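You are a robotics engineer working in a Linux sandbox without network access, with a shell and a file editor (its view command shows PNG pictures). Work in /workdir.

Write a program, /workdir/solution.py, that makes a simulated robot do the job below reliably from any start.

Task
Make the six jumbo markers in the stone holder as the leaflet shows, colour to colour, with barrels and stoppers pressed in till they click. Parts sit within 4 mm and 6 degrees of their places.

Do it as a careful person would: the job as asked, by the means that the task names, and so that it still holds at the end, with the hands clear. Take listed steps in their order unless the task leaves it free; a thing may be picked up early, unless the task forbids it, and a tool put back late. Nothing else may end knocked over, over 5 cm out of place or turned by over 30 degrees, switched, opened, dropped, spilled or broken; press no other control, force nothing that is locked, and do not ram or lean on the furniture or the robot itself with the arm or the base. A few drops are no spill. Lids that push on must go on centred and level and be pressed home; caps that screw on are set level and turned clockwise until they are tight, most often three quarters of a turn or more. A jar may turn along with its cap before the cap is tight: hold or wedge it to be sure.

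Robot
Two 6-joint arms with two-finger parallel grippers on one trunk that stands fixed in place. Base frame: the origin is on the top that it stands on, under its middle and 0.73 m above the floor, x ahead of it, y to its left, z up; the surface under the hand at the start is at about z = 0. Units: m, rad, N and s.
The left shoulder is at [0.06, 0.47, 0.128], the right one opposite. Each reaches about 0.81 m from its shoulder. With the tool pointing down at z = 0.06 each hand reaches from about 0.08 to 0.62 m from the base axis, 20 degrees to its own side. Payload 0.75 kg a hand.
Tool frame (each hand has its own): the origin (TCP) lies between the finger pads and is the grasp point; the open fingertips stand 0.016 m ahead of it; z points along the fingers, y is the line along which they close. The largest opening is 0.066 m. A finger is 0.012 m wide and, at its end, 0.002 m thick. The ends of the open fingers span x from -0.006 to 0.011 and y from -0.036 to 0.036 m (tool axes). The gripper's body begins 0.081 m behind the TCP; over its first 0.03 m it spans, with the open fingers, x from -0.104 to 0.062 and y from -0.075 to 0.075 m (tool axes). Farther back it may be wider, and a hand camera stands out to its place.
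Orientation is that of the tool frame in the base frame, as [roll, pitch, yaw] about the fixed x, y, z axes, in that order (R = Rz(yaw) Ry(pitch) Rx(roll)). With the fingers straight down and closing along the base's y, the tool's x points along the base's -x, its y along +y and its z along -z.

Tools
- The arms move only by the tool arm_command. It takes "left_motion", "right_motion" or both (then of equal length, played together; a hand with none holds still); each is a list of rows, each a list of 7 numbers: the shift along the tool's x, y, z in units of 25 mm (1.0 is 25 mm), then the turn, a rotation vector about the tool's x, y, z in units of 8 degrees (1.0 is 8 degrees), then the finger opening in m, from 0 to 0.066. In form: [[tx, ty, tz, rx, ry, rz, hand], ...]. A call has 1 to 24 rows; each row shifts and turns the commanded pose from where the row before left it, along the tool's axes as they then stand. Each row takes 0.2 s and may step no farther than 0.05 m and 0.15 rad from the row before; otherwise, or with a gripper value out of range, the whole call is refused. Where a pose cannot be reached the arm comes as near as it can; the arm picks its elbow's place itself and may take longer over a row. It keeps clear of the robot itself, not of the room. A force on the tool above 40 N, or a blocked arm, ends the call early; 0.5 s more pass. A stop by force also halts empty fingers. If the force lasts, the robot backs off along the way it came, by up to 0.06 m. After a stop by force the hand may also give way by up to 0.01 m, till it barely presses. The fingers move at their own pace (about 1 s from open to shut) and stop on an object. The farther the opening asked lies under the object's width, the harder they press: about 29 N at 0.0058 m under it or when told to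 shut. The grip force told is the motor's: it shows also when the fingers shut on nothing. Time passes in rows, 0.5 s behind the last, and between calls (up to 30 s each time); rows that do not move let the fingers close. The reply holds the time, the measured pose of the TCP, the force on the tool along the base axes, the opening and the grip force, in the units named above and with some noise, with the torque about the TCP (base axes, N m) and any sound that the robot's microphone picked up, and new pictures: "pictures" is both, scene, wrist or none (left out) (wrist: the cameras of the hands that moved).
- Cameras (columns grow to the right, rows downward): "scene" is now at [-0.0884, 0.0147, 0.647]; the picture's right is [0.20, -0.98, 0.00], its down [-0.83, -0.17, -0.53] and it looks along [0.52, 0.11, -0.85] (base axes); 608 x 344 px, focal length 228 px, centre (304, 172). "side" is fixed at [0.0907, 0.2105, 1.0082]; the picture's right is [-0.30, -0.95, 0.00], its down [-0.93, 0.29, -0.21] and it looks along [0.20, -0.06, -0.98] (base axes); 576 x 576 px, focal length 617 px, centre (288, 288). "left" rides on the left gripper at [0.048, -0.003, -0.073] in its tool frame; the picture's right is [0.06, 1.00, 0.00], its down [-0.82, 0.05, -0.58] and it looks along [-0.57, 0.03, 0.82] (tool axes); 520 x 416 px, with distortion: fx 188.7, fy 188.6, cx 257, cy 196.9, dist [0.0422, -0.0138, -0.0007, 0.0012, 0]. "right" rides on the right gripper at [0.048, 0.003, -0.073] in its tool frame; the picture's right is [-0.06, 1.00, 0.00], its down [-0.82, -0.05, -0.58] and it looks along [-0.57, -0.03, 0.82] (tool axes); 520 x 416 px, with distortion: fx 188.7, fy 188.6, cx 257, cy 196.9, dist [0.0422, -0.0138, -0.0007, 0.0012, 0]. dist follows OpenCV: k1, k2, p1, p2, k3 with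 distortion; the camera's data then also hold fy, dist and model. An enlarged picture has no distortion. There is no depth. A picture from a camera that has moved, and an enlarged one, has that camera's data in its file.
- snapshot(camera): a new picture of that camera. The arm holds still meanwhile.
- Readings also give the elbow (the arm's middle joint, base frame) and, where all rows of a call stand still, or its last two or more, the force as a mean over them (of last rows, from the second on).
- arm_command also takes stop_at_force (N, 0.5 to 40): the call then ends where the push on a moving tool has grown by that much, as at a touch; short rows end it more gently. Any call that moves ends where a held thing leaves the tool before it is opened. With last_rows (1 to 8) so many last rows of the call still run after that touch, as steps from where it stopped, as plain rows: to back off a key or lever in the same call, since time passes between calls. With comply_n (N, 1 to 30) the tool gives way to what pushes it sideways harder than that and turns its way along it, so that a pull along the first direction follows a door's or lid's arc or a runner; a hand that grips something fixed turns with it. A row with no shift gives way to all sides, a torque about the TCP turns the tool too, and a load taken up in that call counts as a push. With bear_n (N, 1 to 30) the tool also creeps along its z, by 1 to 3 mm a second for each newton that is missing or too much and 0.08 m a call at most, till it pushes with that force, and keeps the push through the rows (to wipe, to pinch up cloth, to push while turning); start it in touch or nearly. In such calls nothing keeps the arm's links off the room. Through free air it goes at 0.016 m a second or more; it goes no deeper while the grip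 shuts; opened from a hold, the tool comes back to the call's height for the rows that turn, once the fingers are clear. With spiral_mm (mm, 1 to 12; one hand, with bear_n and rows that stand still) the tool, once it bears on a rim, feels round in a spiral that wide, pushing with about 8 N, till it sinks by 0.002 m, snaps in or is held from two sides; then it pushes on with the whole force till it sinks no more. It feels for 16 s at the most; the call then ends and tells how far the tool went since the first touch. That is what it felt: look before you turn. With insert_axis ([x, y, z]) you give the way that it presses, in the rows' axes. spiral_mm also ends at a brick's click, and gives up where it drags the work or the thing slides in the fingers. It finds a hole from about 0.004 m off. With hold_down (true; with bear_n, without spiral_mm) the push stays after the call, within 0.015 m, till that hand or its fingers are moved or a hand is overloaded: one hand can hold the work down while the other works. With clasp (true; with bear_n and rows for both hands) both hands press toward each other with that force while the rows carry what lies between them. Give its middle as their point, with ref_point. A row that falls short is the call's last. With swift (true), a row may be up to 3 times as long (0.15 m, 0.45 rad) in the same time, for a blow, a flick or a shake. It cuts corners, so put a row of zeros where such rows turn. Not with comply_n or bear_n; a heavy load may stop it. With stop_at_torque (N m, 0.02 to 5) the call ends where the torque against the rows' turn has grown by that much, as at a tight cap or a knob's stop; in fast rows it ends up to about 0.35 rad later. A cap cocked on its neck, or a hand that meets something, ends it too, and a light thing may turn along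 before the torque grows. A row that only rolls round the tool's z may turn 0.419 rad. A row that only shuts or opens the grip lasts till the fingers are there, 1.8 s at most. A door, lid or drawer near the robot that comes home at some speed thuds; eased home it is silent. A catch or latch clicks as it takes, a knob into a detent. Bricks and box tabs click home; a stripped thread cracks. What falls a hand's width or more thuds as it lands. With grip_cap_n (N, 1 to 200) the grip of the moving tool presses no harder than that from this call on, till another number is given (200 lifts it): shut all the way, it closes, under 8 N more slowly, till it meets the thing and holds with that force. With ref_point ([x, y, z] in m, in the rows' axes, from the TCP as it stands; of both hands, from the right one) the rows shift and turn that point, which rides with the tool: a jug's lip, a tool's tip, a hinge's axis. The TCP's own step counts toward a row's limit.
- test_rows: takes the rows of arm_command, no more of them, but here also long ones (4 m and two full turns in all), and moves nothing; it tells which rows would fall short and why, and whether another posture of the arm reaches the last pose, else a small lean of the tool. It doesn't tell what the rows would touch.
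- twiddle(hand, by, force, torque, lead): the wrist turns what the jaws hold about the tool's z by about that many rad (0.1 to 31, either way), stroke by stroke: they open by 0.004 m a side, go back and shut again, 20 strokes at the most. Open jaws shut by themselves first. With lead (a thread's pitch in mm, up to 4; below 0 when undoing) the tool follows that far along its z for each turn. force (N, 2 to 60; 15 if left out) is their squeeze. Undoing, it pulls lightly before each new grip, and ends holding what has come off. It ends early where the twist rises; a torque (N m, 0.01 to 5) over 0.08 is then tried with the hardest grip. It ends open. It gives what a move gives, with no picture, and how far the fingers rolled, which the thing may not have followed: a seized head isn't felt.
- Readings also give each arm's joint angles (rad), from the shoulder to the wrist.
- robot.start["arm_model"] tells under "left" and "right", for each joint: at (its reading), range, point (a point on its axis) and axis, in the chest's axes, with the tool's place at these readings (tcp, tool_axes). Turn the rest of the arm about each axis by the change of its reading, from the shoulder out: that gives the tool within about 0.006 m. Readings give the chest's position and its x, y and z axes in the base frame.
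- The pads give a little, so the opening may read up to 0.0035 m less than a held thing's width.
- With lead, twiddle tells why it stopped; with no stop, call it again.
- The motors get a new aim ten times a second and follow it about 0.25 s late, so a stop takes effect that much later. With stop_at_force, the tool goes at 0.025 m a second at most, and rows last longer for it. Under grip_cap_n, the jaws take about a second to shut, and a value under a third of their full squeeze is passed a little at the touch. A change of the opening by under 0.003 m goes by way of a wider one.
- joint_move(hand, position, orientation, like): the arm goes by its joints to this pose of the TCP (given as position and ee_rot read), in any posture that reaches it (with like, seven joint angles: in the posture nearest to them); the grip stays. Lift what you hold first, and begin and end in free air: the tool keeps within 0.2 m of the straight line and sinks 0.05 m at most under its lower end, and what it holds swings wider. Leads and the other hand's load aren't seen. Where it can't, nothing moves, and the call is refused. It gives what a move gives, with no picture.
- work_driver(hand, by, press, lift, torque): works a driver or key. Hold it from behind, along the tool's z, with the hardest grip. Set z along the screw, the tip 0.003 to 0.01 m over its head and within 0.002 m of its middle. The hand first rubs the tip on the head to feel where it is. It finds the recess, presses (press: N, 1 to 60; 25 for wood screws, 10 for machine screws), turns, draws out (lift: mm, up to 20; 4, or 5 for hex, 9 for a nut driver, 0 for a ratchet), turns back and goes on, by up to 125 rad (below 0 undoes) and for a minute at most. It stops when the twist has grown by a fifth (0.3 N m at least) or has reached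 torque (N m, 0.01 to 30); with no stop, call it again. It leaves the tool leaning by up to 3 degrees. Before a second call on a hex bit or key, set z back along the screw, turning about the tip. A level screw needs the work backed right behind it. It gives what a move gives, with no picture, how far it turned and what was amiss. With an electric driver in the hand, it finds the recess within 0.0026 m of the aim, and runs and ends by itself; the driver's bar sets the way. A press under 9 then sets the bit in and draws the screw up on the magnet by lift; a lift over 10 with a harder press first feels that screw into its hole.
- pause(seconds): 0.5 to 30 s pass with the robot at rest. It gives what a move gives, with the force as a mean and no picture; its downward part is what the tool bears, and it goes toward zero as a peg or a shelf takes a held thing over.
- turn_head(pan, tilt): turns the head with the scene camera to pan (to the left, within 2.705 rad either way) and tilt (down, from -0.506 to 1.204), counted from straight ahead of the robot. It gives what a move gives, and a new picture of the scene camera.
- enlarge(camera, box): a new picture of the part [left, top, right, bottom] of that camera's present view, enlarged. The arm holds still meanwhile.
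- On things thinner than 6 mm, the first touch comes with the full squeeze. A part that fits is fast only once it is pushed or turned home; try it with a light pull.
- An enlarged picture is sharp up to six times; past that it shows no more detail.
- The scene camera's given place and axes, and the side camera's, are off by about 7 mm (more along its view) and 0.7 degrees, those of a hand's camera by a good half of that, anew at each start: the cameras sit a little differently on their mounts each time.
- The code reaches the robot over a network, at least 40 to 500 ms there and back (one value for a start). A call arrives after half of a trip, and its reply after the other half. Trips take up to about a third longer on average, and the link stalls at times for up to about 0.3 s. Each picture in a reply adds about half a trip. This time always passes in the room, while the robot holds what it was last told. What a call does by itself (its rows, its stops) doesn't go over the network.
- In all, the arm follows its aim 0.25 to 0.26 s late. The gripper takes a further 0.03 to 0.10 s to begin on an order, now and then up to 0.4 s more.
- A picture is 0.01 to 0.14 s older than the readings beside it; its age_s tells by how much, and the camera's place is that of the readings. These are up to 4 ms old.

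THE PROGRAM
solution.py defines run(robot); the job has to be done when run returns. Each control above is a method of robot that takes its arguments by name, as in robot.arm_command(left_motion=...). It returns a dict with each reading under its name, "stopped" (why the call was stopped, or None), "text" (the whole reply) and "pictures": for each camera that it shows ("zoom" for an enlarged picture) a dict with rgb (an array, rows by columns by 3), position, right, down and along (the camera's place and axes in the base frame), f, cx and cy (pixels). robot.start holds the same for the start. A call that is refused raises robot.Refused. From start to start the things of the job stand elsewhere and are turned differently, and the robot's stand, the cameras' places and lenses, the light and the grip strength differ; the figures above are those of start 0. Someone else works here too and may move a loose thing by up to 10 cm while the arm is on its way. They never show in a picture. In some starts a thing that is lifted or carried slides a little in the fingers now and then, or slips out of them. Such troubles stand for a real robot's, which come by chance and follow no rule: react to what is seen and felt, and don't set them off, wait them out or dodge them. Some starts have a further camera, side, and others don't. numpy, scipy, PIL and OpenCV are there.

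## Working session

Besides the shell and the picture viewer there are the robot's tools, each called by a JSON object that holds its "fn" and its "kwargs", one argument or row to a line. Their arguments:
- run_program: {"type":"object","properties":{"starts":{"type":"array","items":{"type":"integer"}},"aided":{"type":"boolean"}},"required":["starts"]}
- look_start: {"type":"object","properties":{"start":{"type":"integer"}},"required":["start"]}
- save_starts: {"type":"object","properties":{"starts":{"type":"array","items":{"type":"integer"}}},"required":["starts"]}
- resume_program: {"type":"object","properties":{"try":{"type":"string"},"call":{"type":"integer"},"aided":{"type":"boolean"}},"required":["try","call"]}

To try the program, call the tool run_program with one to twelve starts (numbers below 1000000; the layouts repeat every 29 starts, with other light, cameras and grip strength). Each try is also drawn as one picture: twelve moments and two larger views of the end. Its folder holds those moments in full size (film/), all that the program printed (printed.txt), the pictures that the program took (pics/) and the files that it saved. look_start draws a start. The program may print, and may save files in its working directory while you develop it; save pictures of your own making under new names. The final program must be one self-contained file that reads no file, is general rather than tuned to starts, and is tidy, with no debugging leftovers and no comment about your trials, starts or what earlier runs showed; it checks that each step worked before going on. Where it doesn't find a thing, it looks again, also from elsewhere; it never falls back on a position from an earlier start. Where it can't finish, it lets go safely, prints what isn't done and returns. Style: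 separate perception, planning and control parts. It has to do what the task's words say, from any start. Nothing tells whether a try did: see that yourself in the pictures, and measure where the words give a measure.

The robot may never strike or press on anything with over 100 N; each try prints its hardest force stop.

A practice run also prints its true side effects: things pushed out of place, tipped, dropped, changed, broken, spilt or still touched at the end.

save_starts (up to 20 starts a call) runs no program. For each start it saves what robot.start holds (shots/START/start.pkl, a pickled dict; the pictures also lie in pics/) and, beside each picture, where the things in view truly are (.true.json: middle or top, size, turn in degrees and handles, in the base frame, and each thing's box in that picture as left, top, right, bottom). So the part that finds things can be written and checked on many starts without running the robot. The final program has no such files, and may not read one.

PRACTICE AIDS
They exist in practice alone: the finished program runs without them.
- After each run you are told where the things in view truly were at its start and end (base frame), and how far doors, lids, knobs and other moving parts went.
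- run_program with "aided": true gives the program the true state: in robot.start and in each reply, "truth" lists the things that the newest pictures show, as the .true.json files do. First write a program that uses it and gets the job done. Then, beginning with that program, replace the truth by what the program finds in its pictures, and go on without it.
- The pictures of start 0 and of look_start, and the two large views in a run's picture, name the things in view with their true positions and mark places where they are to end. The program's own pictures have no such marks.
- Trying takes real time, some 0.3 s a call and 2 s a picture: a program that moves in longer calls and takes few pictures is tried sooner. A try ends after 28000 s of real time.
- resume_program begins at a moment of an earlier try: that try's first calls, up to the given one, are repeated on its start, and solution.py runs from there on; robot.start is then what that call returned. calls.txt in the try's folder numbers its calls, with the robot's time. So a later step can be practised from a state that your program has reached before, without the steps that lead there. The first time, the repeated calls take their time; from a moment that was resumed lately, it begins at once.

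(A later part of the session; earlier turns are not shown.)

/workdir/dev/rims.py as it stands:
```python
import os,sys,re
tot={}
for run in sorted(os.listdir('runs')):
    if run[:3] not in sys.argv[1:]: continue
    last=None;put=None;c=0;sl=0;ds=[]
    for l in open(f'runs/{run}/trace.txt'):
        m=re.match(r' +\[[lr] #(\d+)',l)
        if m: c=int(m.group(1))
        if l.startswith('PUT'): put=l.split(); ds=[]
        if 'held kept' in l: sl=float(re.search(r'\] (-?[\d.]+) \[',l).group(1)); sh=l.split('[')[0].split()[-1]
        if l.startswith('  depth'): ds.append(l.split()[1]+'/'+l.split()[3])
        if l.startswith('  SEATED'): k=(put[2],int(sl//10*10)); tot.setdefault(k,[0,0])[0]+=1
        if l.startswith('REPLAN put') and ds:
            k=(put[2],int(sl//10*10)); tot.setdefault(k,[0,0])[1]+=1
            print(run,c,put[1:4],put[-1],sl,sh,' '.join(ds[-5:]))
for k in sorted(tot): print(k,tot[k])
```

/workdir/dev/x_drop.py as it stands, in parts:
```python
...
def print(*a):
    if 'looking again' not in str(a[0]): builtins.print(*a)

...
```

{"fn": "run_program", "kwargs": {
  "starts": [3001,3022,3023,3024,3025,3026,3027,3028,3029,3030,3031,3032]
}}

```text
start 3001: the program ran to its end; ended at 1252 s after 953 calls; force stops 0; side effects: none; picture: runs/032_start3001/film.png
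truly, at the start (base frame, m): stone marker holder middle [0.168, 0.178, 0.02], turned 144.0 degrees; red ink core middle [0.316, -0.162, 0.047], turned -89.0 degrees; orange ink core middle [0.364, -0.161, 0.047], turned -89.0 degrees; yellow ink core middle [0.314, -0.066, 0.047], turned -89.0 degrees; green ink core middle [0.363, -0.113, 0.047], turned -89.0 degrees; blue ink core middle [0.315, -0.114, 0.047], turned -89.0 degrees; purple ink core middle [0.362, -0.065, 0.047], turned -89.0 degrees; red marker barrel middle [0.348, 0.384, 0.071], turned -107.0 degrees; red end stopper middle [0.44, -0.109, 0.011], turned -57.0 degrees; orange marker barrel middle [0.316, 0.444, 0.071], turned -107.0 degrees; orange end stopper middle [0.354, -0.246, 0.01], turned -1.0 degrees; yellow marker barrel middle [0.334, 0.338, 0.071], turned -107.0 degrees; yellow end stopper middle [0.429, 0.1, 0.011], turned 43.0 degrees; green marker barrel middle [0.288, 0.352, 0.071], turned -107.0 degrees; green end stopper middle [0.194, 0.021, 0.011], turned -26.0 degrees; blue marker barrel middle [0.362, 0.43, 0.071], turned -107.0 degrees
truly, at the end (base frame, m): stone marker holder middle [0.168, 0.178, 0.02], turned 144.0 degrees; red ink core middle [0.254, 0.115, 0.087], turned -112.0 degrees; orange ink core middle [0.219, 0.14, 0.087], turned -101.0 degrees; yellow ink core middle [0.185, 0.164, 0.087], turned -88.0 degrees; green ink core middle [0.15, 0.189, 0.087], turned -85.0 degrees; blue ink core middle [0.117, 0.213, 0.087], turned -100.0 degrees; purple ink core middle [0.082, 0.238, 0.087], turned -134.0 degrees; red marker barrel middle [0.253, 0.116, 0.075], turned -145.0 degrees; red end stopper middle [0.253, 0.115, 0.142], turned -41.0 degrees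; orange marker barrel middle [0.219, 0.141, 0.075], turned -145.0 degrees; orange end stopper middle [0.219, 0.141, 0.142], turned -95.0 degrees; yellow marker barrel middle [0.185, 0.165, 0.075], turned -155.0 degrees; yellow end stopper middle [0.185, 0.165, 0.142], turned 44.0 degrees; green marker barrel middle [0.151, 0.19, 0.075], turned -170.0 degrees; green end stopper middle [0.151, 0.19, 0.142], turned -15.0 degrees; blue marker barrel middle [0.117, 0.214, 0.075], turned 179.0 degrees
All six markers are made.

start 3022: the program ran to its end; ended at 1000 s after 971 calls; force stops 0; side effects: none; picture: runs/032_start3022/film.png
truly, at the start (base frame, m): stone marker holder middle [0.285, 0.157, 0.02], turned -95.0 degrees; red ink core middle [0.347, -0.153, 0.047], turned -90.0 degrees; orange ink core middle [0.395, -0.153, 0.047], turned -90.0 degrees; yellow ink core middle [0.347, -0.057, 0.047], turned -90.0 degrees; green ink core middle [0.395, -0.105, 0.047], turned -90.0 degrees; blue ink core middle [0.347, -0.105, 0.047], turned -90.0 degrees; purple ink core middle [0.395, -0.057, 0.047], turned -90.0 degrees; red marker barrel middle [0.398, 0.437, 0.071], turned -96.0 degrees; red end stopper middle [0.189, -0.085, 0.011], turned 60.0 degrees; orange marker barrel middle [0.355, 0.489, 0.071], turned -96.0 degrees; orange end stopper middle [0.456, -0.117, 0.011], turned 135.0 degrees; yellow marker barrel middle [0.393, 0.389, 0.071], turned -96.0 degrees; yellow end stopper middle [0.183, 0.084, 0.011], turned -47.0 degrees; green marker barrel middle [0.345, 0.394, 0.071], turned -96.0 degrees; green end stopper middle [0.212, -0.217, 0.011], turned 57.0 degrees; blue marker barrel middle [0.403, 0.484, 0.071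], turned -96.0 degrees
truly, at the end (base frame, m): stone marker holder middle [0.285, 0.157, 0.02], turned -95.0 degrees; red ink core middle [0.294, 0.262, 0.087], turned -54.0 degrees; orange ink core middle [0.291, 0.219, 0.087], turned -47.0 degrees; yellow ink core middle [0.287, 0.177, 0.087], turned -89.0 degrees; green ink core middle [0.283, 0.137, 0.087], turned -123.0 degrees; blue ink core middle [0.28, 0.095, 0.087], turned -70.0 degrees; purple ink core middle [0.277, 0.052, 0.087], turned -40.0 degrees; red marker barrel middle [0.294, 0.262, 0.075], turned -125.0 degrees; red end stopper middle [0.295, 0.261, 0.142], turned 91.0 degrees; orange marker barrel middle [0.291, 0.22, 0.075], turned -45.0 degrees; orange end stopper middle [0.292, 0.219, 0.142], turned -148.0 degrees; yellow marker barrel middle [0.287, 0.178, 0.075], turned -45.0 degrees; yellow end stopper middle [0.287, 0.178, 0.142], turned -66.0 degrees; green marker barrel middle [0.284, 0.137, 0.075], turned -57.0 degrees; green end stopper middle [0.284, 0.137, 0.142], turned 154.0 degrees; blue marker barrel middle [0.28, 0.095, 0.075], turned -68.0 degrees
All six markers are made.

start 3023: the program ran to its end; ended at 938 s after 904 calls; force stops 0; side effects: none; picture: runs/032_start3023/film.png
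truly, at the start (base frame, m): stone marker holder middle [0.168, 0.159, 0.02], turned -49.0 degrees; red ink core middle [0.349, -0.162, 0.047], turned -94.0 degrees; orange ink core middle [0.397, -0.165, 0.047], turned -94.0 degrees; yellow ink core middle [0.355, -0.066, 0.047], turned -94.0 degrees; green ink core middle [0.4, -0.117, 0.047], turned -94.0 degrees; blue ink core middle [0.352, -0.114, 0.047], turned -94.0 degrees; purple ink core middle [0.403, -0.069, 0.047], turned -94.0 degrees; red marker barrel middle [0.393, 0.322, 0.071], turned -82.0 degrees; red end stopper middle [0.23, -0.006, 0.011], turned 151.0 degrees; orange marker barrel middle [0.339, 0.362, 0.071], turned -82.0 degrees; orange end stopper middle [0.199, -0.15, 0.011], turned 6.0 degrees; yellow marker barrel middle [0.4, 0.274, 0.071], turned -82.0 degrees; yellow end stopper middle [0.334, -0.202, 0.011], turned -23.0 degrees; green marker barrel middle [0.353, 0.267, 0.071], turned -82.0 degrees; green end stopper middle [0.203, -0.072, 0.011], turned -56.0 degrees; blue marker barrel middle [0.387, 0.369, 0.071], turned -82.0 degrees
truly, at the end (base frame, m): stone marker holder middle [0.168, 0.159, 0.02], turned -49.0 degrees; red ink core middle [0.1, 0.239, 0.087], turned -50.0 degrees; orange ink core middle [0.125, 0.206, 0.087], turned -100.0 degrees; yellow ink core middle [0.154, 0.176, 0.087], turned -101.0 degrees; green ink core middle [0.183, 0.143, 0.087], turned -122.0 degrees; blue ink core middle [0.209, 0.11, 0.087], turned -94.0 degrees; purple ink core middle [0.237, 0.08, 0.087], turned -103.0 degrees; red marker barrel middle [0.1, 0.239, 0.075], turned -172.0 degrees; red end stopper middle [0.1, 0.238, 0.142], turned 65.0 degrees; orange marker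 barrel middle [0.127, 0.206, 0.075], turned -122.0 degrees; orange end stopper middle [0.126, 0.206, 0.142], turned -83.0 degrees; yellow marker barrel middle [0.154, 0.175, 0.075], turned -150.0 degrees; yellow end stopper middle [0.154, 0.176, 0.142], turned -14.0 degrees; green marker barrel middle [0.182, 0.143, 0.075], turned -87.0 degrees; green end stopper middle [0.182, 0.143, 0.142], turned -86.0 degrees; blue marker barrel middle [0.209, 0.111, 0.075], turned -134.0 degrees
All six markers are made.

start 3024: the program ran to its end; ended at 1014 s after 856 calls; force stops 0; side effects: none; picture: runs/032_start3024/film.png
truly, at the start (base frame, m): stone marker holder middle [0.321, 0.021, 0.02], turned -78.0 degrees; red ink core middle [0.363, -0.303, 0.047], turned -85.0 degrees; orange ink core middle [0.411, -0.3, 0.047], turned -85.0 degrees; yellow ink core middle [0.355, -0.208, 0.047], turned -85.0 degrees; green ink core middle [0.407, -0.252, 0.047], turned -85.0 degrees; blue ink core middle [0.359, -0.256, 0.047], turned -85.0 degrees; purple ink core middle [0.403, -0.204, 0.047], turned -85.0 degrees; red marker barrel middle [0.312, 0.29, 0.071], turned -93.0 degrees; red end stopper middle [0.468, -0.326, 0.011], turned 118.0 degrees; orange marker barrel middle [0.267, 0.341, 0.071], turned -93.0 degrees; orange end stopper middle [0.202, 0.024, 0.011], turned 50.0 degrees; yellow marker barrel middle [0.31, 0.242, 0.071], turned -93.0 degrees; yellow end stopper middle [0.208, -0.29, 0.011], turned 111.0 degrees; green marker barrel middle [0.262, 0.245, 0.071], turned -93.0 degrees; green end stopper middle [0.212, -0.069, 0.011], turned 73.0 degrees; blue marker barrel middle [0.315, 0.338, 0.071], turned -93.0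 degrees
truly, at the end (base frame, m): stone marker holder middle [0.321, 0.02, 0.02], turned -78.0 degrees; red ink core middle [0.3, 0.122, 0.087], turned -84.0 degrees; orange ink core middle [0.308, 0.081, 0.087], turned -90.0 degrees; yellow ink core middle [0.317, 0.041, 0.087], turned -49.0 degrees; green ink core middle [0.326, 0.0, 0.087], turned -113.0 degrees; blue ink core middle [0.335, -0.041, 0.087], turned -50.0 degrees; purple ink core middle [0.342, -0.082, 0.087], turned -49.0 degrees; red marker barrel middle [0.3, 0.123, 0.075], turned -142.0 degrees; red end stopper middle [0.3, 0.123, 0.142], turned 66.0 degrees; orange marker barrel middle [0.308, 0.082, 0.075], turned -156.0 degrees; orange end stopper middle [0.308, 0.082, 0.142], turned 65.0 degrees; yellow marker barrel middle [0.317, 0.041, 0.075], turned -171.0 degrees; yellow end stopper middle [0.317, 0.041, 0.142], turned 167.0 degrees; green marker barrel middle [0.325, -0.001, 0.075], turned -68.0 degrees; green end stopper middle [0.325, -0.001, 0.142], turned 84.0 degrees; blue marker barrel middle [0.335, -0.041, 0.075], turned -130.0 degrees
All six markers are made.

start 3025: the program ran to its end; ended at 897 s after 900 calls; force stops 0; side effects: none; picture: runs/032_start3025/film.png
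truly, at the start (base frame, m): stone marker holder middle [0.283, 0.05, 0.02], turned -90.0 degrees; red ink core middle [0.284, -0.25, 0.047], turned -87.0 degrees; orange ink core middle [0.332, -0.248, 0.047], turned -87.0 degrees; yellow ink core middle [0.279, -0.154, 0.047], turned -87.0 degrees; green ink core middle [0.329, -0.2, 0.047], turned -87.0 degrees; blue ink core middle [0.281, -0.202, 0.047], turned -87.0 degrees; purple ink core middle [0.326, -0.152, 0.047], turned -87.0 degrees; red marker barrel middle [0.196, 0.308, 0.071], turned -127.0 degrees; red end stopper middle [0.208, -0.022, 0.011], turned -105.0 degrees; orange marker barrel middle [0.187, 0.375, 0.071], turned -127.0 degrees; orange end stopper middle [0.256, -0.313, 0.011], turned -33.0 degrees; yellow marker barrel middle [0.167, 0.27, 0.071], turned -127.0 degrees; yellow end stopper middle [0.347, -0.063, 0.011], turned -105.0 degrees; green marker barrel middle [0.129, 0.299, 0.071], turned -127.0 degrees; green end stopper middle [0.406, 0.03, 0.011], turned -19.0 degrees; blue marker barrel middle [0.225, 0.346, 0.071], turned -127.0 degrees
truly, at the end (base frame, m): stone marker holder middle [0.283, 0.05, 0.02], turned -90.0 degrees; red ink core middle [0.283, 0.156, 0.087], turned -101.0 degrees; orange ink core middle [0.283, 0.114, 0.087], turned -104.0 degrees; yellow ink core middle [0.284, 0.071, 0.087], turned -23.0 degrees; green ink core middle [0.283, 0.028, 0.087], turned -110.0 degrees; blue ink core middle [0.284, -0.013, 0.087], turned -63.0 degrees; purple ink core middle [0.284, -0.054, 0.087], turned -55.0 degrees; red marker barrel middle [0.283, 0.155, 0.075], turned -145.0 degrees; red end stopper middle [0.283, 0.155, 0.142], turned -117.0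 degrees; orange marker barrel middle [0.283, 0.113, 0.075], turned -104.0 degrees; orange end stopper middle [0.283, 0.114, 0.142], turned -83.0 degrees; yellow marker barrel middle [0.283, 0.071, 0.075], turned -144.0 degrees; yellow end stopper middle [0.283, 0.071, 0.142], turned 171.0 degrees; green marker barrel middle [0.283, 0.029, 0.075], turned -89.0 degrees; green end stopper middle [0.283, 0.029, 0.142], turned -66.0 degrees; blue marker barrel middle [0.283, -0.013, 0.075], turned -137.0 degrees
All six markers are made.

start 3026: the program ran to its end; ended at 920 s after 875 calls; force stops 0; side effects: none; picture: runs/032_start3026/film.png
truly, at the start (base frame, m): stone marker holder middle [0.167, 0.11, 0.02], turned 108.0 degrees; red ink core middle [0.314, -0.205, 0.047], turned -84.0 degrees; orange ink core middle [0.361, -0.199, 0.047], turned -84.0 degrees; yellow ink core middle [0.303, -0.109, 0.047], turned -84.0 degrees; green ink core middle [0.356, -0.152, 0.047], turned -84.0 degrees; blue ink core middle [0.308, -0.157, 0.047], turned -84.0 degrees; purple ink core middle [0.351, -0.104, 0.047], turned -84.0 degrees; red marker barrel middle [0.357, 0.276, 0.071], turned -77.0 degrees; red end stopper middle [0.361, -0.29, 0.01], turned 5.0 degrees; orange marker barrel middle [0.299, 0.312, 0.071], turned -77.0 degrees; orange end stopper middle [0.28, 0.145, 0.011], turned -143.0 degrees; yellow marker barrel middle [0.367, 0.229, 0.071], turned -77.0 degrees; yellow end stopper middle [0.279, 0.107, 0.011], turned -17.0 degrees; green marker barrel middle [0.32, 0.218, 0.071], turned -77.0 degrees; green end stopper middle [0.466, -0.176, 0.011], turned 101.0 degrees; blue marker barrel middle [0.346, 0.323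, 0.071], turned -77.0 degrees
truly, at the end (base frame, m): stone marker holder middle [0.167, 0.11, 0.02], turned 108.0 degrees; red ink core middle [0.2, 0.011, 0.087], turned -79.0 degrees; orange ink core middle [0.187, 0.05, 0.087], turned -22.0 degrees; yellow ink core middle [0.173, 0.09, 0.087], turned -84.0 degrees; green ink core middle [0.16, 0.13, 0.087], turned -83.0 degrees; blue ink core middle [0.149, 0.169, 0.087], turned -88.0 degrees; purple ink core middle [0.135, 0.209, 0.087], turned -111.0 degrees; red marker barrel middle [0.2, 0.011, 0.075], turned -75.0 degrees; red end stopper middle [0.2, 0.011, 0.142], turned -30.0 degrees; orange marker barrel middle [0.187, 0.049, 0.075], turned -112.0 degrees; orange end stopper middle [0.187, 0.049, 0.142], turned -177.0 degrees; yellow marker barrel middle [0.174, 0.09, 0.075], turned -134.0 degrees; yellow end stopper middle [0.174, 0.09, 0.142], turned -27.0 degrees; green marker barrel middle [0.161, 0.13, 0.075], turned -89.0 degrees; green end stopper middle [0.162, 0.13, 0.142], turned -170.0 degrees; blue marker barrel middle [0.148, 0.17, 0.075], turned -128.0 degrees
All six markers are made.

start 3027: the program ran to its end; ended at 964 s after 856 calls; force stops 0; side effects: none; picture: runs/032_start3027/film.png
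truly, at the start (base frame, m): stone marker holder middle [0.239, 0.028, 0.02], turned -160.0 degrees; red ink core middle [0.347, -0.203, 0.047], turned -90.0 degrees; orange ink core middle [0.395, -0.203, 0.047], turned -90.0 degrees; yellow ink core middle [0.347, -0.107, 0.047], turned -90.0 degrees; green ink core middle [0.395, -0.155, 0.047], turned -90.0 degrees; blue ink core middle [0.347, -0.155, 0.047], turned -90.0 degrees; purple ink core middle [0.395, -0.107, 0.047], turned -90.0 degrees; red marker barrel middle [0.286, 0.346, 0.071], turned -105.0 degrees; red end stopper middle [0.395, -0.243, 0.011], turned 113.0 degrees; orange marker barrel middle [0.252, 0.404, 0.071], turned -105.0 degrees; orange end stopper middle [0.194, 0.139, 0.011], turned -165.0 degrees; yellow marker barrel middle [0.274, 0.299, 0.071], turned -105.0 degrees; yellow end stopper middle [0.416, -0.037, 0.011], turned -44.0 degrees; green marker barrel middle [0.228, 0.311, 0.071], turned -105.0 degrees; green end stopper middle [0.45, -0.174, 0.011], turned -41.0 degrees; blue marker barrel middle [0.298, 0.392, 0.071], turned -105.0 degrees
truly, at the end (base frame, m): stone marker holder middle [0.239, 0.028, 0.02], turned -160.0 degrees; red ink core middle [0.338, 0.065, 0.087], turned -33.0 degrees; orange ink core middle [0.299, 0.049, 0.087], turned -82.0 degrees; yellow ink core middle [0.258, 0.036, 0.087], turned -62.0 degrees; green ink core middle [0.219, 0.021, 0.087], turned -104.0 degrees; blue ink core middle [0.179, 0.006, 0.087], turned -81.0 degrees; purple ink core middle [0.14, -0.008, 0.087], turned -34.0 degrees; red marker barrel middle [0.338, 0.065, 0.075], turned -133.0 degrees; red end stopper middle [0.338, 0.065, 0.142], turned 86.0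 degrees; orange marker barrel middle [0.298, 0.05, 0.075], turned -112.0 degrees; orange end stopper middle [0.298, 0.049, 0.142], turned -131.0 degrees; yellow marker barrel middle [0.259, 0.035, 0.075], turned -111.0 degrees; yellow end stopper middle [0.258, 0.035, 0.142], turned -41.0 degrees; green marker barrel middle [0.219, 0.02, 0.075], turned -125.0 degrees; green end stopper middle [0.219, 0.02, 0.142], turned 26.0 degrees; blue marker barrel middle [0.18, 0.006, 0.075], turned -102.0 degrees
All six markers are made.

start 3028: the program ran to its end; ended at 888 s after 845 calls; force stops 0; side effects: none; picture: runs/032_start3028/film.png
truly, at the start (base frame, m): stone marker holder middle [0.201, 0.151, 0.02], turned 180.0 degrees; red ink core middle [0.352, -0.142, 0.047], turned -91.0 degrees; orange ink core middle [0.4, -0.143, 0.047], turned -91.0 degrees; yellow ink core middle [0.354, -0.046, 0.047], turned -91.0 degrees; green ink core middle [0.401, -0.095, 0.047], turned -91.0 degrees; blue ink core middle [0.353, -0.094, 0.047], turned -91.0 degrees; purple ink core middle [0.402, -0.047, 0.047], turned -91.0 degrees; red marker barrel middle [0.382, 0.378, 0.071], turned -91.0 degrees; red end stopper middle [0.37, 0.093, 0.011], turned -49.0 degrees; orange marker barrel middle [0.335, 0.427, 0.071], turned -91.0 degrees; orange end stopper middle [0.472, -0.09, 0.011], turned -166.0 degrees; yellow marker barrel middle [0.381, 0.33, 0.071], turned -91.0 degrees; yellow end stopper middle [0.178, -0.155, 0.011], turned 162.0 degrees; green marker barrel middle [0.333, 0.331, 0.071], turned -91.0 degrees; green end stopper middle [0.201, -0.082, 0.011], turned 54.0 degrees; blue marker barrel middle [0.383, 0.426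, 0.071], turned -91.0 degrees
truly, at the end (base frame, m): stone marker holder middle [0.201, 0.151, 0.02], turned 180.0 degrees; red ink core middle [0.307, 0.15, 0.087], turned -40.0 degrees; orange ink core middle [0.265, 0.15, 0.087], turned -94.0 degrees; yellow ink core middle [0.223, 0.15, 0.087], turned -91.0 degrees; green ink core middle [0.181, 0.151, 0.087], turned -115.0 degrees; blue ink core middle [0.137, 0.15, 0.087], turned -95.0 degrees; purple ink core middle [0.096, 0.152, 0.087], turned -107.0 degrees; red marker barrel middle [0.306, 0.15, 0.075], turned -142.0 degrees; red end stopper middle [0.306, 0.15, 0.142], turned 35.0 degrees; orange marker barrel middle [0.264, 0.151, 0.075], turned -105.0 degrees; orange end stopper middle [0.265, 0.151, 0.142], turned 170.0 degrees; yellow marker barrel middle [0.222, 0.15, 0.075], turned -130.0 degrees; yellow end stopper middle [0.222, 0.15, 0.142], turned -177.0 degrees; green marker barrel middle [0.18, 0.151, 0.075], turned -142.0 degrees; green end stopper middle [0.181, 0.151, 0.142], turned 28.0 degrees; blue marker barrel middle [0.138, 0.151, 0.075], turned -128.0 degrees
All six markers are made.

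start 3029: the program ran to its end; ended at 870 s after 919 calls; force stops 0; side effects: none; picture: runs/032_start3029/film.png
truly, at the start (base frame, m): stone marker holder middle [0.195, 0.065, 0.02], turned 104.0 degrees; red ink core middle [0.288, -0.283, 0.047], turned -102.0 degrees; orange ink core middle [0.335, -0.292, 0.047], turned -102.0 degrees; yellow ink core middle [0.307, -0.189, 0.047], turned -102.0 degrees; green ink core middle [0.344, -0.245, 0.047], turned -102.0 degrees; blue ink core middle [0.297, -0.236, 0.047], turned -102.0 degrees; purple ink core middle [0.354, -0.198, 0.047], turned -102.0 degrees; red marker barrel middle [0.232, 0.32, 0.071], turned -116.0 degrees; red end stopper middle [0.367, 0.019, 0.011], turned 26.0 degrees; orange marker barrel middle [0.209, 0.384, 0.071], turned -116.0 degrees; orange end stopper middle [0.18, -0.301, 0.011], turned 138.0 degrees; yellow marker barrel middle [0.211, 0.277, 0.071], turned -116.0 degrees; yellow end stopper middle [0.464, -0.265, 0.011], turned -85.0 degrees; green marker barrel middle [0.168, 0.297, 0.071], turned -116.0 degrees; green end stopper middle [0.369, -0.025, 0.011], turned -57.0 degrees; blue marker barrel middle [0.252, 0.363, 0.071], turned -116.0 degrees
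truly, at the end (base frame, m): stone marker holder middle [0.195, 0.065, 0.02], turned 104.0 degrees; red ink core middle [0.22, -0.037, 0.087], turned -87.0 degrees; orange ink core middle [0.209, 0.004, 0.087], turned -88.0 degrees; yellow ink core middle [0.199, 0.045, 0.087], turned -122.0 degrees; green ink core middle [0.19, 0.084, 0.087], turned -101.0 degrees; blue ink core middle [0.179, 0.126, 0.087], turned -122.0 degrees; purple ink core middle [0.172, 0.167, 0.087], turned -80.0 degrees; red marker barrel middle [0.22, -0.037, 0.075], turned -153.0 degrees; red end stopper middle [0.221, -0.037, 0.142], turned 28.0 degrees; orange marker barrel middle [0.21, 0.004, 0.075], turned -138.0 degrees; orange end stopper middle [0.21, 0.004, 0.142], turned 149.0 degrees; yellow marker barrel middle [0.2, 0.045, 0.075], turned -140.0 degrees; yellow end stopper middle [0.2, 0.045, 0.142], turned -65.0 degrees; green marker barrel middle [0.19, 0.085, 0.075], turned -90.0 degrees; green end stopper middle [0.19, 0.085, 0.142], turned -75.0 degrees; blue marker barrel middle [0.18, 0.126, 0.075], turned -140.0 degrees
there is no way to take the blue stopper where it seems to be; looking again
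All six markers are made.

start 3030: the program ran to its end; ended at 1197 s after 988 calls; force stops 0; side effects: none; picture: runs/032_start3030/film.png
truly, at the start (base frame, m): stone marker holder middle [0.168, 0.178, 0.02], turned 144.0 degrees; red ink core middle [0.316, -0.162, 0.047], turned -89.0 degrees; orange ink core middle [0.364, -0.161, 0.047], turned -89.0 degrees; yellow ink core middle [0.314, -0.066, 0.047], turned -89.0 degrees; green ink core middle [0.363, -0.113, 0.047], turned -89.0 degrees; blue ink core middle [0.315, -0.114, 0.047], turned -89.0 degrees; purple ink core middle [0.362, -0.065, 0.047], turned -89.0 degrees; red marker barrel middle [0.348, 0.384, 0.071], turned -107.0 degrees; red end stopper middle [0.44, -0.109, 0.011], turned -57.0 degrees; orange marker barrel middle [0.316, 0.444, 0.071], turned -107.0 degrees; orange end stopper middle [0.353, -0.246, 0.01], turned -1.0 degrees; yellow marker barrel middle [0.334, 0.338, 0.071], turned -107.0 degrees; yellow end stopper middle [0.429, 0.1, 0.011], turned 43.0 degrees; green marker barrel middle [0.288, 0.352, 0.071], turned -107.0 degrees; green end stopper middle [0.194, 0.021, 0.011], turned -26.0 degrees; blue marker barrel middle [0.362, 0.43, 0.071], turned -107.0 degrees
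truly, at the end (base frame, m): stone marker holder middle [0.168, 0.178, 0.02], turned 144.0 degrees; red ink core middle [0.254, 0.115, 0.087], turned -39.0 degrees; orange ink core middle [0.219, 0.14, 0.087], turned -107.0 degrees; yellow ink core middle [0.186, 0.165, 0.087], turned -114.0 degrees; green ink core middle [0.151, 0.19, 0.087], turned -99.0 degrees; blue ink core middle [0.118, 0.214, 0.087], turned -93.0 degrees; purple ink core middle [0.083, 0.238, 0.087], turned -148.0 degrees; red marker barrel middle [0.253, 0.115, 0.075], turned -145.0 degrees; red end stopper middle [0.254, 0.115, 0.142], turned 0.0 degrees; orange marker barrel middle [0.219, 0.141, 0.075], turned -146.0 degrees; orange end stopper middle [0.219, 0.141, 0.142], turned -104.0 degrees; yellow marker barrel middle [0.185, 0.165, 0.075], turned -156.0 degrees; yellow end stopper middle [0.185, 0.165, 0.142], turned 47.0 degrees; green marker barrel middle [0.151, 0.19, 0.075], turned -169.0 degrees; green end stopper middle [0.151, 0.19, 0.142], turned -14.0 degrees; blue marker barrel middle [0.117, 0.214, 0.075], turned -169.0 degrees
All six markers are made.

start 3031: the program ran to its end; ended at 1061 s after 907 calls; force stops 0; side effects: none; picture: runs/032_start3031/film.png
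truly, at the start (base frame, m): stone marker holder middle [0.204, 0.175, 0.02], turned -49.0 degrees; red ink core middle [0.347, -0.153, 0.047], turned -90.0 degrees; orange ink core middle [0.395, -0.153, 0.047], turned -90.0 degrees; yellow ink core middle [0.347, -0.057, 0.047], turned -90.0 degrees; green ink core middle [0.395, -0.105, 0.047], turned -90.0 degrees; blue ink core middle [0.347, -0.105, 0.047], turned -90.0 degrees; purple ink core middle [0.395, -0.057, 0.047], turned -90.0 degrees; red marker barrel middle [0.381, 0.43, 0.071], turned -64.0 degrees; red end stopper middle [0.424, 0.06, 0.011], turned 32.0 degrees; orange marker barrel middle [0.317, 0.452, 0.071], turned -64.0 degrees; orange end stopper middle [0.389, 0.242, 0.011], turned 166.0 degrees; yellow marker barrel middle [0.402, 0.387, 0.071], turned -64.0 degrees; yellow end stopper middle [0.156, -0.157, 0.011], turned -19.0 degrees; green marker barrel middle [0.359, 0.366, 0.071], turned -64.0 degrees; green end stopper middle [0.417, -0.199, 0.011], turned 52.0 degrees; blue marker barrel middle [0.36, 0.473, 0.071], turned -64.0 degrees
truly, at the end (base frame, m): stone marker holder middle [0.204, 0.175, 0.02], turned -49.0 degrees; red ink core middle [0.135, 0.255, 0.087], turned -158.0 degrees; orange ink core middle [0.163, 0.222, 0.087], turned -129.0 degrees; yellow ink core middle [0.19, 0.191, 0.087], turned -71.0 degrees; green ink core middle [0.219, 0.16, 0.087], turned -118.0 degrees; blue ink core middle [0.244, 0.126, 0.087], turned -92.0 degrees; purple ink core middle [0.272, 0.095, 0.087], turned -72.0 degrees; red marker barrel middle [0.136, 0.255, 0.075], turned -152.0 degrees; red end stopper middle [0.136, 0.255, 0.142], turned 20.0 degrees; orange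 marker barrel middle [0.163, 0.223, 0.075], turned -87.0 degrees; orange end stopper middle [0.163, 0.222, 0.142], turned 174.0 degrees; yellow marker barrel middle [0.19, 0.191, 0.075], turned 114.0 degrees; yellow end stopper middle [0.19, 0.191, 0.142], turned 14.0 degrees; green marker barrel middle [0.218, 0.16, 0.075], turned -89.0 degrees; green end stopper middle [0.218, 0.16, 0.142], turned 31.0 degrees; blue marker barrel middle [0.245, 0.127, 0.075], turned -138.0 degrees
the orange ink core is not where it was; looking again
All six markers are made.

start 3032: the program ran to its end; ended at 939 s after 857 calls; force stops 0; side effects: none; picture: runs/032_start3032/film.png
truly, at the start (base frame, m): stone marker holder middle [0.219, 0.117, 0.02], turned -12.0 degrees; red ink core middle [0.347, -0.153, 0.047], turned -90.0 degrees; orange ink core middle [0.395, -0.153, 0.047], turned -90.0 degrees; yellow ink core middle [0.347, -0.057, 0.047], turned -90.0 degrees; green ink core middle [0.395, -0.105, 0.047], turned -90.0 degrees; blue ink core middle [0.347, -0.105, 0.047], turned -90.0 degrees; purple ink core middle [0.395, -0.057, 0.047], turned -90.0 degrees; red marker barrel middle [0.333, 0.434, 0.071], turned -63.0 degrees; red end stopper middle [0.48, -0.104, 0.011], turned -137.0 degrees; orange marker barrel middle [0.269, 0.455, 0.071], turned -63.0 degrees; orange end stopper middle [0.266, -0.206, 0.011], turned 37.0 degrees; yellow marker barrel middle [0.354, 0.391, 0.071], turned -63.0 degrees; yellow end stopper middle [0.157, 0.016, 0.011], turned 163.0 degrees; green marker barrel middle [0.311, 0.369, 0.071], turned -63.0 degrees; green end stopper middle [0.305, -0.007, 0.011], turned 149.0 degrees;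 blue marker barrel middle [0.311, 0.477, 0.071], turned -63.0 degrees
truly, at the end (base frame, m): stone marker holder middle [0.219, 0.117, 0.02], turned -12.0 degrees; red ink core middle [0.115, 0.139, 0.087], turned -87.0 degrees; orange ink core middle [0.158, 0.131, 0.087], turned -18.0 degrees; yellow ink core middle [0.2, 0.122, 0.087], turned -86.0 degrees; green ink core middle [0.24, 0.113, 0.087], turned -85.0 degrees; blue ink core middle [0.28, 0.104, 0.087], turned -79.0 degrees; purple ink core middle [0.323, 0.094, 0.087], turned -39.0 degrees; red marker barrel middle [0.116, 0.14, 0.075], turned -174.0 degrees; red end stopper middle [0.116, 0.14, 0.142], turned -46.0 degrees; orange marker barrel middle [0.157, 0.13, 0.075], turned 165.0 degrees; orange end stopper middle [0.158, 0.131, 0.142], turned 24.0 degrees; yellow marker barrel middle [0.199, 0.121, 0.075], turned 127.0 degrees; yellow end stopper middle [0.2, 0.12, 0.142], turned -158.0 degrees; green marker barrel middle [0.24, 0.113, 0.075], turned -168.0 degrees; green end stopper middle [0.24, 0.112, 0.142], turned -164.0 degrees; blue marker barrel middle [0.281, 0.104, 0.075], turned 149.0 degrees
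All six markers are made.
```

```bash
cd /workdir && export OMP_NUM_THREADS=1 OPENBLAS_NUM_THREADS=1 && python3 dev/summ.py $(ls runs | grep ^032) 2>&1 | tail -60; python3 dev/rims.py 032 2>&1 | tail -30
```

```text
032_start3001
   barr re:s d31 f8 z140.6 | or:s d31 f11 z141.0 | ye:s d31 f11 z140.8 | gr:s d31 f13 z140.6 | bl:s d31 f10 z140.6 | pu:s d30 f9 z140.6
   ink re: d36 f0 z140.7 | or: d37 f1 z140.8 | ye: d34 f1 z141.0 | gr: d34 f0 z140.1 | bl: d38 f1 z140.4 | pu: d37 f1 z140.5
   stop re:s d9 f4 z152.4 | or:s d10 f4 z153.0 r1 | ye:s d10 f6 z152.8 | gr:s d10 f7 z151.7 | bl:s d9 f6 z152.8 r1 | pu:s d9 f7 z152.7 r1
    #783 relay blue stopper; #866 relay purple stopper; #927 REPLAN put feeler 0.0
032_start3022
   barr re:s d31 f12 z140.5 | or:s d30 f8 z140.9 | ye:s d31 f13 z140.7 | gr:s d31 f10 z140.5 | bl:s d30 f8 z140.6 | pu:s d30 f10 z140.7
   ink re: d37 f1 z140.3 | or: d33 f1 z141.0 | ye: d34 f1 z140.4 | gr: d36 f0 z139.9 | bl: d35 f0 z140.6 | pu: d35 f1 z140.5
   stop re:s d8 f2 z152.2 | or:s d9 f4 z152.8 | ye:s d10 f6 z152.2 | gr:s d8 f2 z151.6 | bl:s d8 f3 z152.7 | pu:s d9 f5 z152.2
    #333 relay red ink; #426 relay orange ink; #751 relay orange stopper
032_start3023
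   barr re:s d30 f12 z140.8 | or:s d31 f15 z140.9 | ye:s d30 f12 z141.0 | gr:s d31 f14 z140.7 | bl:s d31 f9 z140.9 | pu:s d30 f10 z140.6
   ink re: d37 f1 z140.9 | or: d37 f1 z140.8 | ye: d35 f1 z141.2 | gr: d35 f0 z140.6 | bl: d35 f0 z140.7 | pu: d38 f0 z140.9
   stop re:s d10 f5 z152.8 | or:s d8 f6 z153.3 | ye:s d9 f8 z152.4 r1 | gr:s d10 f6 z152.2 | bl:s d10 f5 z153.2 | pu:s d9 f4 z152.7
    #320 relay red ink
032_start3024
   barr re:s d30 f10 z140.7 | or:s d30 f9 z140.9 | ye:s d30 f12 z141.0 | gr:s d31 f13 z140.7 | bl:s d31 f13 z140.6 | pu:s d31 f8 z140.7
   ink re: d36 f1 z141.3 | or: d36 f1 z141.3 | ye: d35 f1 z141.3 | gr: d34 f1 z140.5 | bl: d34 f1 z140.5 | pu: d35 f1 z140.6
   stop re:s d9 f4 z152.8 r2 | or:s d9 f1 z153.0 | ye:s d10 f4 z152.6 r1 | gr:s d9 f4 z152.5 r2 | bl:s d9 f4 z152.1 | pu:s d9 f5 z152.4
    
032_start3025
   barr re:s d30 f8 z140.4 | or:s d32 f9 z140.6 | ye:s d31 f13 z140.8 | gr:s d29 f9 z140.6 | bl:s d31 f14 z140.7 | pu:s d31 f10 z140.6
   ink re: d33 f1 z140.4 | or: d33 f0 z140.8 | ye: d37 f1 z140.8 | gr: d36 f1 z140.2 | bl: d36 f1 z140.6 | pu: d36 f0 z140.5
   stop re:s d9 f5 z152.2 | or:s d9 f5 z152.8 | ye:s d9 f2 z152.5 | gr:s d9 f3 z152.1 | bl:s d9 f2 z152.5 r1 | pu:s d8 f3 z152.7 r1
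    #828 relay purple stopper
032_start3026
   barr re:s d30 f12 z140.5 | or:s d30 f7 z140.9 | ye:s d31 f11 z141.0 | gr:s d31 f11 z140.6 | bl:s d31 f8 z140.6 | pu:s d31 f10 z140.7
   ink re: d36 f1 z140.5 | or: d35 f1 z140.9 | ye: d36 f1 z141.1 | gr: d35 f0 z140.4 | bl: d35 f2 z140.3 | pu: d36 f2 z140.4
   stop re:s d8 f5 z152.8 r2 | or:s d8 f3 z152.6 | ye:s d9 f5 z152.8 r1 | gr:sPsPs d8 f4 z152.1 | bl:s d8 f2 z152.2 r1 | pu:s d7 f10 z151.5
    #848 REPLAN put feeler 0.0
032_start3027
   barr re:s d31 f13 z140.8 | or:s d29 f8 z140.9 | ye:s d30 f9 z140.9 | gr:s d31 f9 z140.7 | bl:s d30 f10 z141.0 | pu:s d29 f8 z140.8 r1
   ink re: d34 f0 z140.8 r1 | or: d33 f1 z141.4 | ye: d35 f1 z141.2 | gr: d36 f1 z140.3 | bl: d36 f1 z140.6 | pu: d34 f1 z140.7
   stop re:s d8 f3 z152.5 r1 | or:s d9 f7 z153.0 | ye:sPs d10 f9 z152.6 | gr:s d8 f1 z151.9 r1 | bl:s d9 f2 z152.2 r1 | pu:s d8 f4 z152.4
    
032_start3028
   barr re:s d31 f12 z140.5 | or:s d31 f9 z140.8 | ye:s d30 f7 z140.7 | gr:s d31 f12 z140.4 | bl:s d32 f12 z140.4 | pu:s d31 f19 z140.3
   ink re: d35 f1 z140.2 | or: d36 f0 z140.9 | ye: d34 f1 z140.6 | gr: d36 f1 z140.0 | bl: d35 f0 z140.1 | pu: d35 f1 z140.3
   stop re:s d8 f4 z152.1 | or:s d9 f3 z152.7 | ye:s d9 f14 z152.3 r1 | gr:s d9 f7 z151.5 | bl:s d8 f3 z152.2 | pu:s d7 f2 z152.4 r1
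    
032_start3029
   barr re:s d30 f9 z140.8 | or:s d31 f13 z141.0 | ye:s d30 f9 z141.0 | gr:s d30 f13 z140.7 | bl:s d31 f13 z140.8 | pu:s d30 f10 z140.9
   ink re: d34 f0 z140.5 | or: d33 f2 z140.8 | ye: d33 f0 z141.0 | gr: d35 f1 z140.3 | bl: d34 f1 z140.6 | pu: d36 f1 z141.0
   stop re:sPsP d8 f23 z152.7 | re:s d9 f4 z152.4 | or:s d9 f8 z152.6 | ye:sPs d9 f9 z152.8 | gr:s d8 f5 z151.9 | bl:s d9 f7 z152.4 | pu:s d10 f3 z152.6
    #819 NOWAY blue stopper [ 0.16 -0.21  0.02] [-0.  0.  1.]; #819 SEEK blue stopper [ 0.16 -0.21  0.01]
032_start3030
   barr re:s d32 f15 z140.2 | or:s d31 f10 z141.1 | ye:s d31 f13 z140.8 | gr:s d30 f9 z140.5 | bl:s d30 f17 z140.9 | pu:s d31 f11 z140.4
   ink re: d37 f1 z140.5 r1 | or: d35 f2 z140.6 | ye: d33 f0 z141.0 | gr: d36 f2 z139.9 | bl: d35 f0 z140.7 | pu: d35 f1 z140.7
   stop re:sPsPsP d8 f9 z153.1 r1 | re:s d8 f6 z152.1 | or:s d8 f4 z153.6 | ye:s d10 f4 z152.5 r1 | gr:s d8 f7 z151.3 r1 | bl:s d10 f4 z152.5 | pu:s d10 f8 z153.3 r2
    #835 relay blue stopper; #914 relay purple stopper
032_start3031
   barr re:s d31 f16 z140.8 | or:s d30 f17 z140.8 | ye:s d29 f9 z140.9 | gr:s d31 f9 z140.8 | bl:s d30 f9 z140.8 | pu:s d30 f8 z140.8
   ink re: d38 f1 z140.7 | or: d38 f1 z140.9 | ye: d38 f1 z141.1 | gr: d34 f1 z140.8 | bl: d33 f0 z140.9 | pu: d40 f1 z140.7
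   stop re:s d9 f6 z152.4 | or:s d9 f5 z153.0 | ye:s d9 f3 z152.8 | gr:s d8 f4 z152.3 | bl:s d8 f5 z152.9 r1 | pu:s d9 f4 z152.7
    #357 TROUBLE the orange ink core is not where it was ; #387 relay orange ink
032_start3032
   barr re:s d31 f15 z140.5 | or:s d30 f8 z140.8 | ye:s d30 f15 z140.8 | gr:s d30 f9 z140.5 | bl:s d31 f14 z140.6 | pu:s d30 f10 z140.6
   ink re: d35 f1 z140.5 | or: d37 f1 z140.8 | ye: d38 f1 z140.9 | gr: d35 f0 z140.7 r1 | bl: d35 f1 z140.7 | pu: d38 f2 z140.6
   stop re:s d8 f4 z152.6 r2 | or:s d9 f5 z152.5 | ye:s d7 f15 z153.1 | gr:s d8 f3 z152.2 | bl:s d9 f2 z152.8 | pu:s d9 f6 z152.2
    
032_start3001 927 ['purple', 'stopper', 'left'] final 48.27 0.81 -2.4/0.0 -0.2/0.8 0.2/3.9 0.1/7.1
032_start3026 848 ['purple', 'stopper', 'left'] final 35.81 0.76 -1.6/0.1 -0.1/2.2 0.5/6.9
('barrel', 10) [70, 0]
('barrel', 20) [2, 0]
('ink', 20) [12, 0]
('ink', 30) [45, 0]
('ink', 40) [13, 0]
('ink', 50) [2, 0]
('stopper', 0) [1, 0]
('stopper', 10) [3, 0]
('stopper', 20) [42, 0]
('stopper', 30) [15, 1]
('stopper', 40) [7, 1]
('stopper', 50) [3, 0]
('stopper', 60) [3, 0]
```

```bash
cd /workdir && ls runs/032_start3001 runs/032_start3001/film && python3 -c "
from PIL import Image
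im=Image.open('runs/032_start3001/film.png'); print(im.size)"
```

```text
runs/032_start3001:
calls.txt
dumps.pkl
film
film.png
pics
printed.txt
solution.py
trace.txt

runs/032_start3001/film:
00_0s.png
01_55s.png
02_89s.png
03_143s.png
04_222s.png
05_341s.png
06_454s.png
07_622s.png
08_734s.png
09_907s.png
10_1061s.png
11_1252s.png
(1280, 1000)
```

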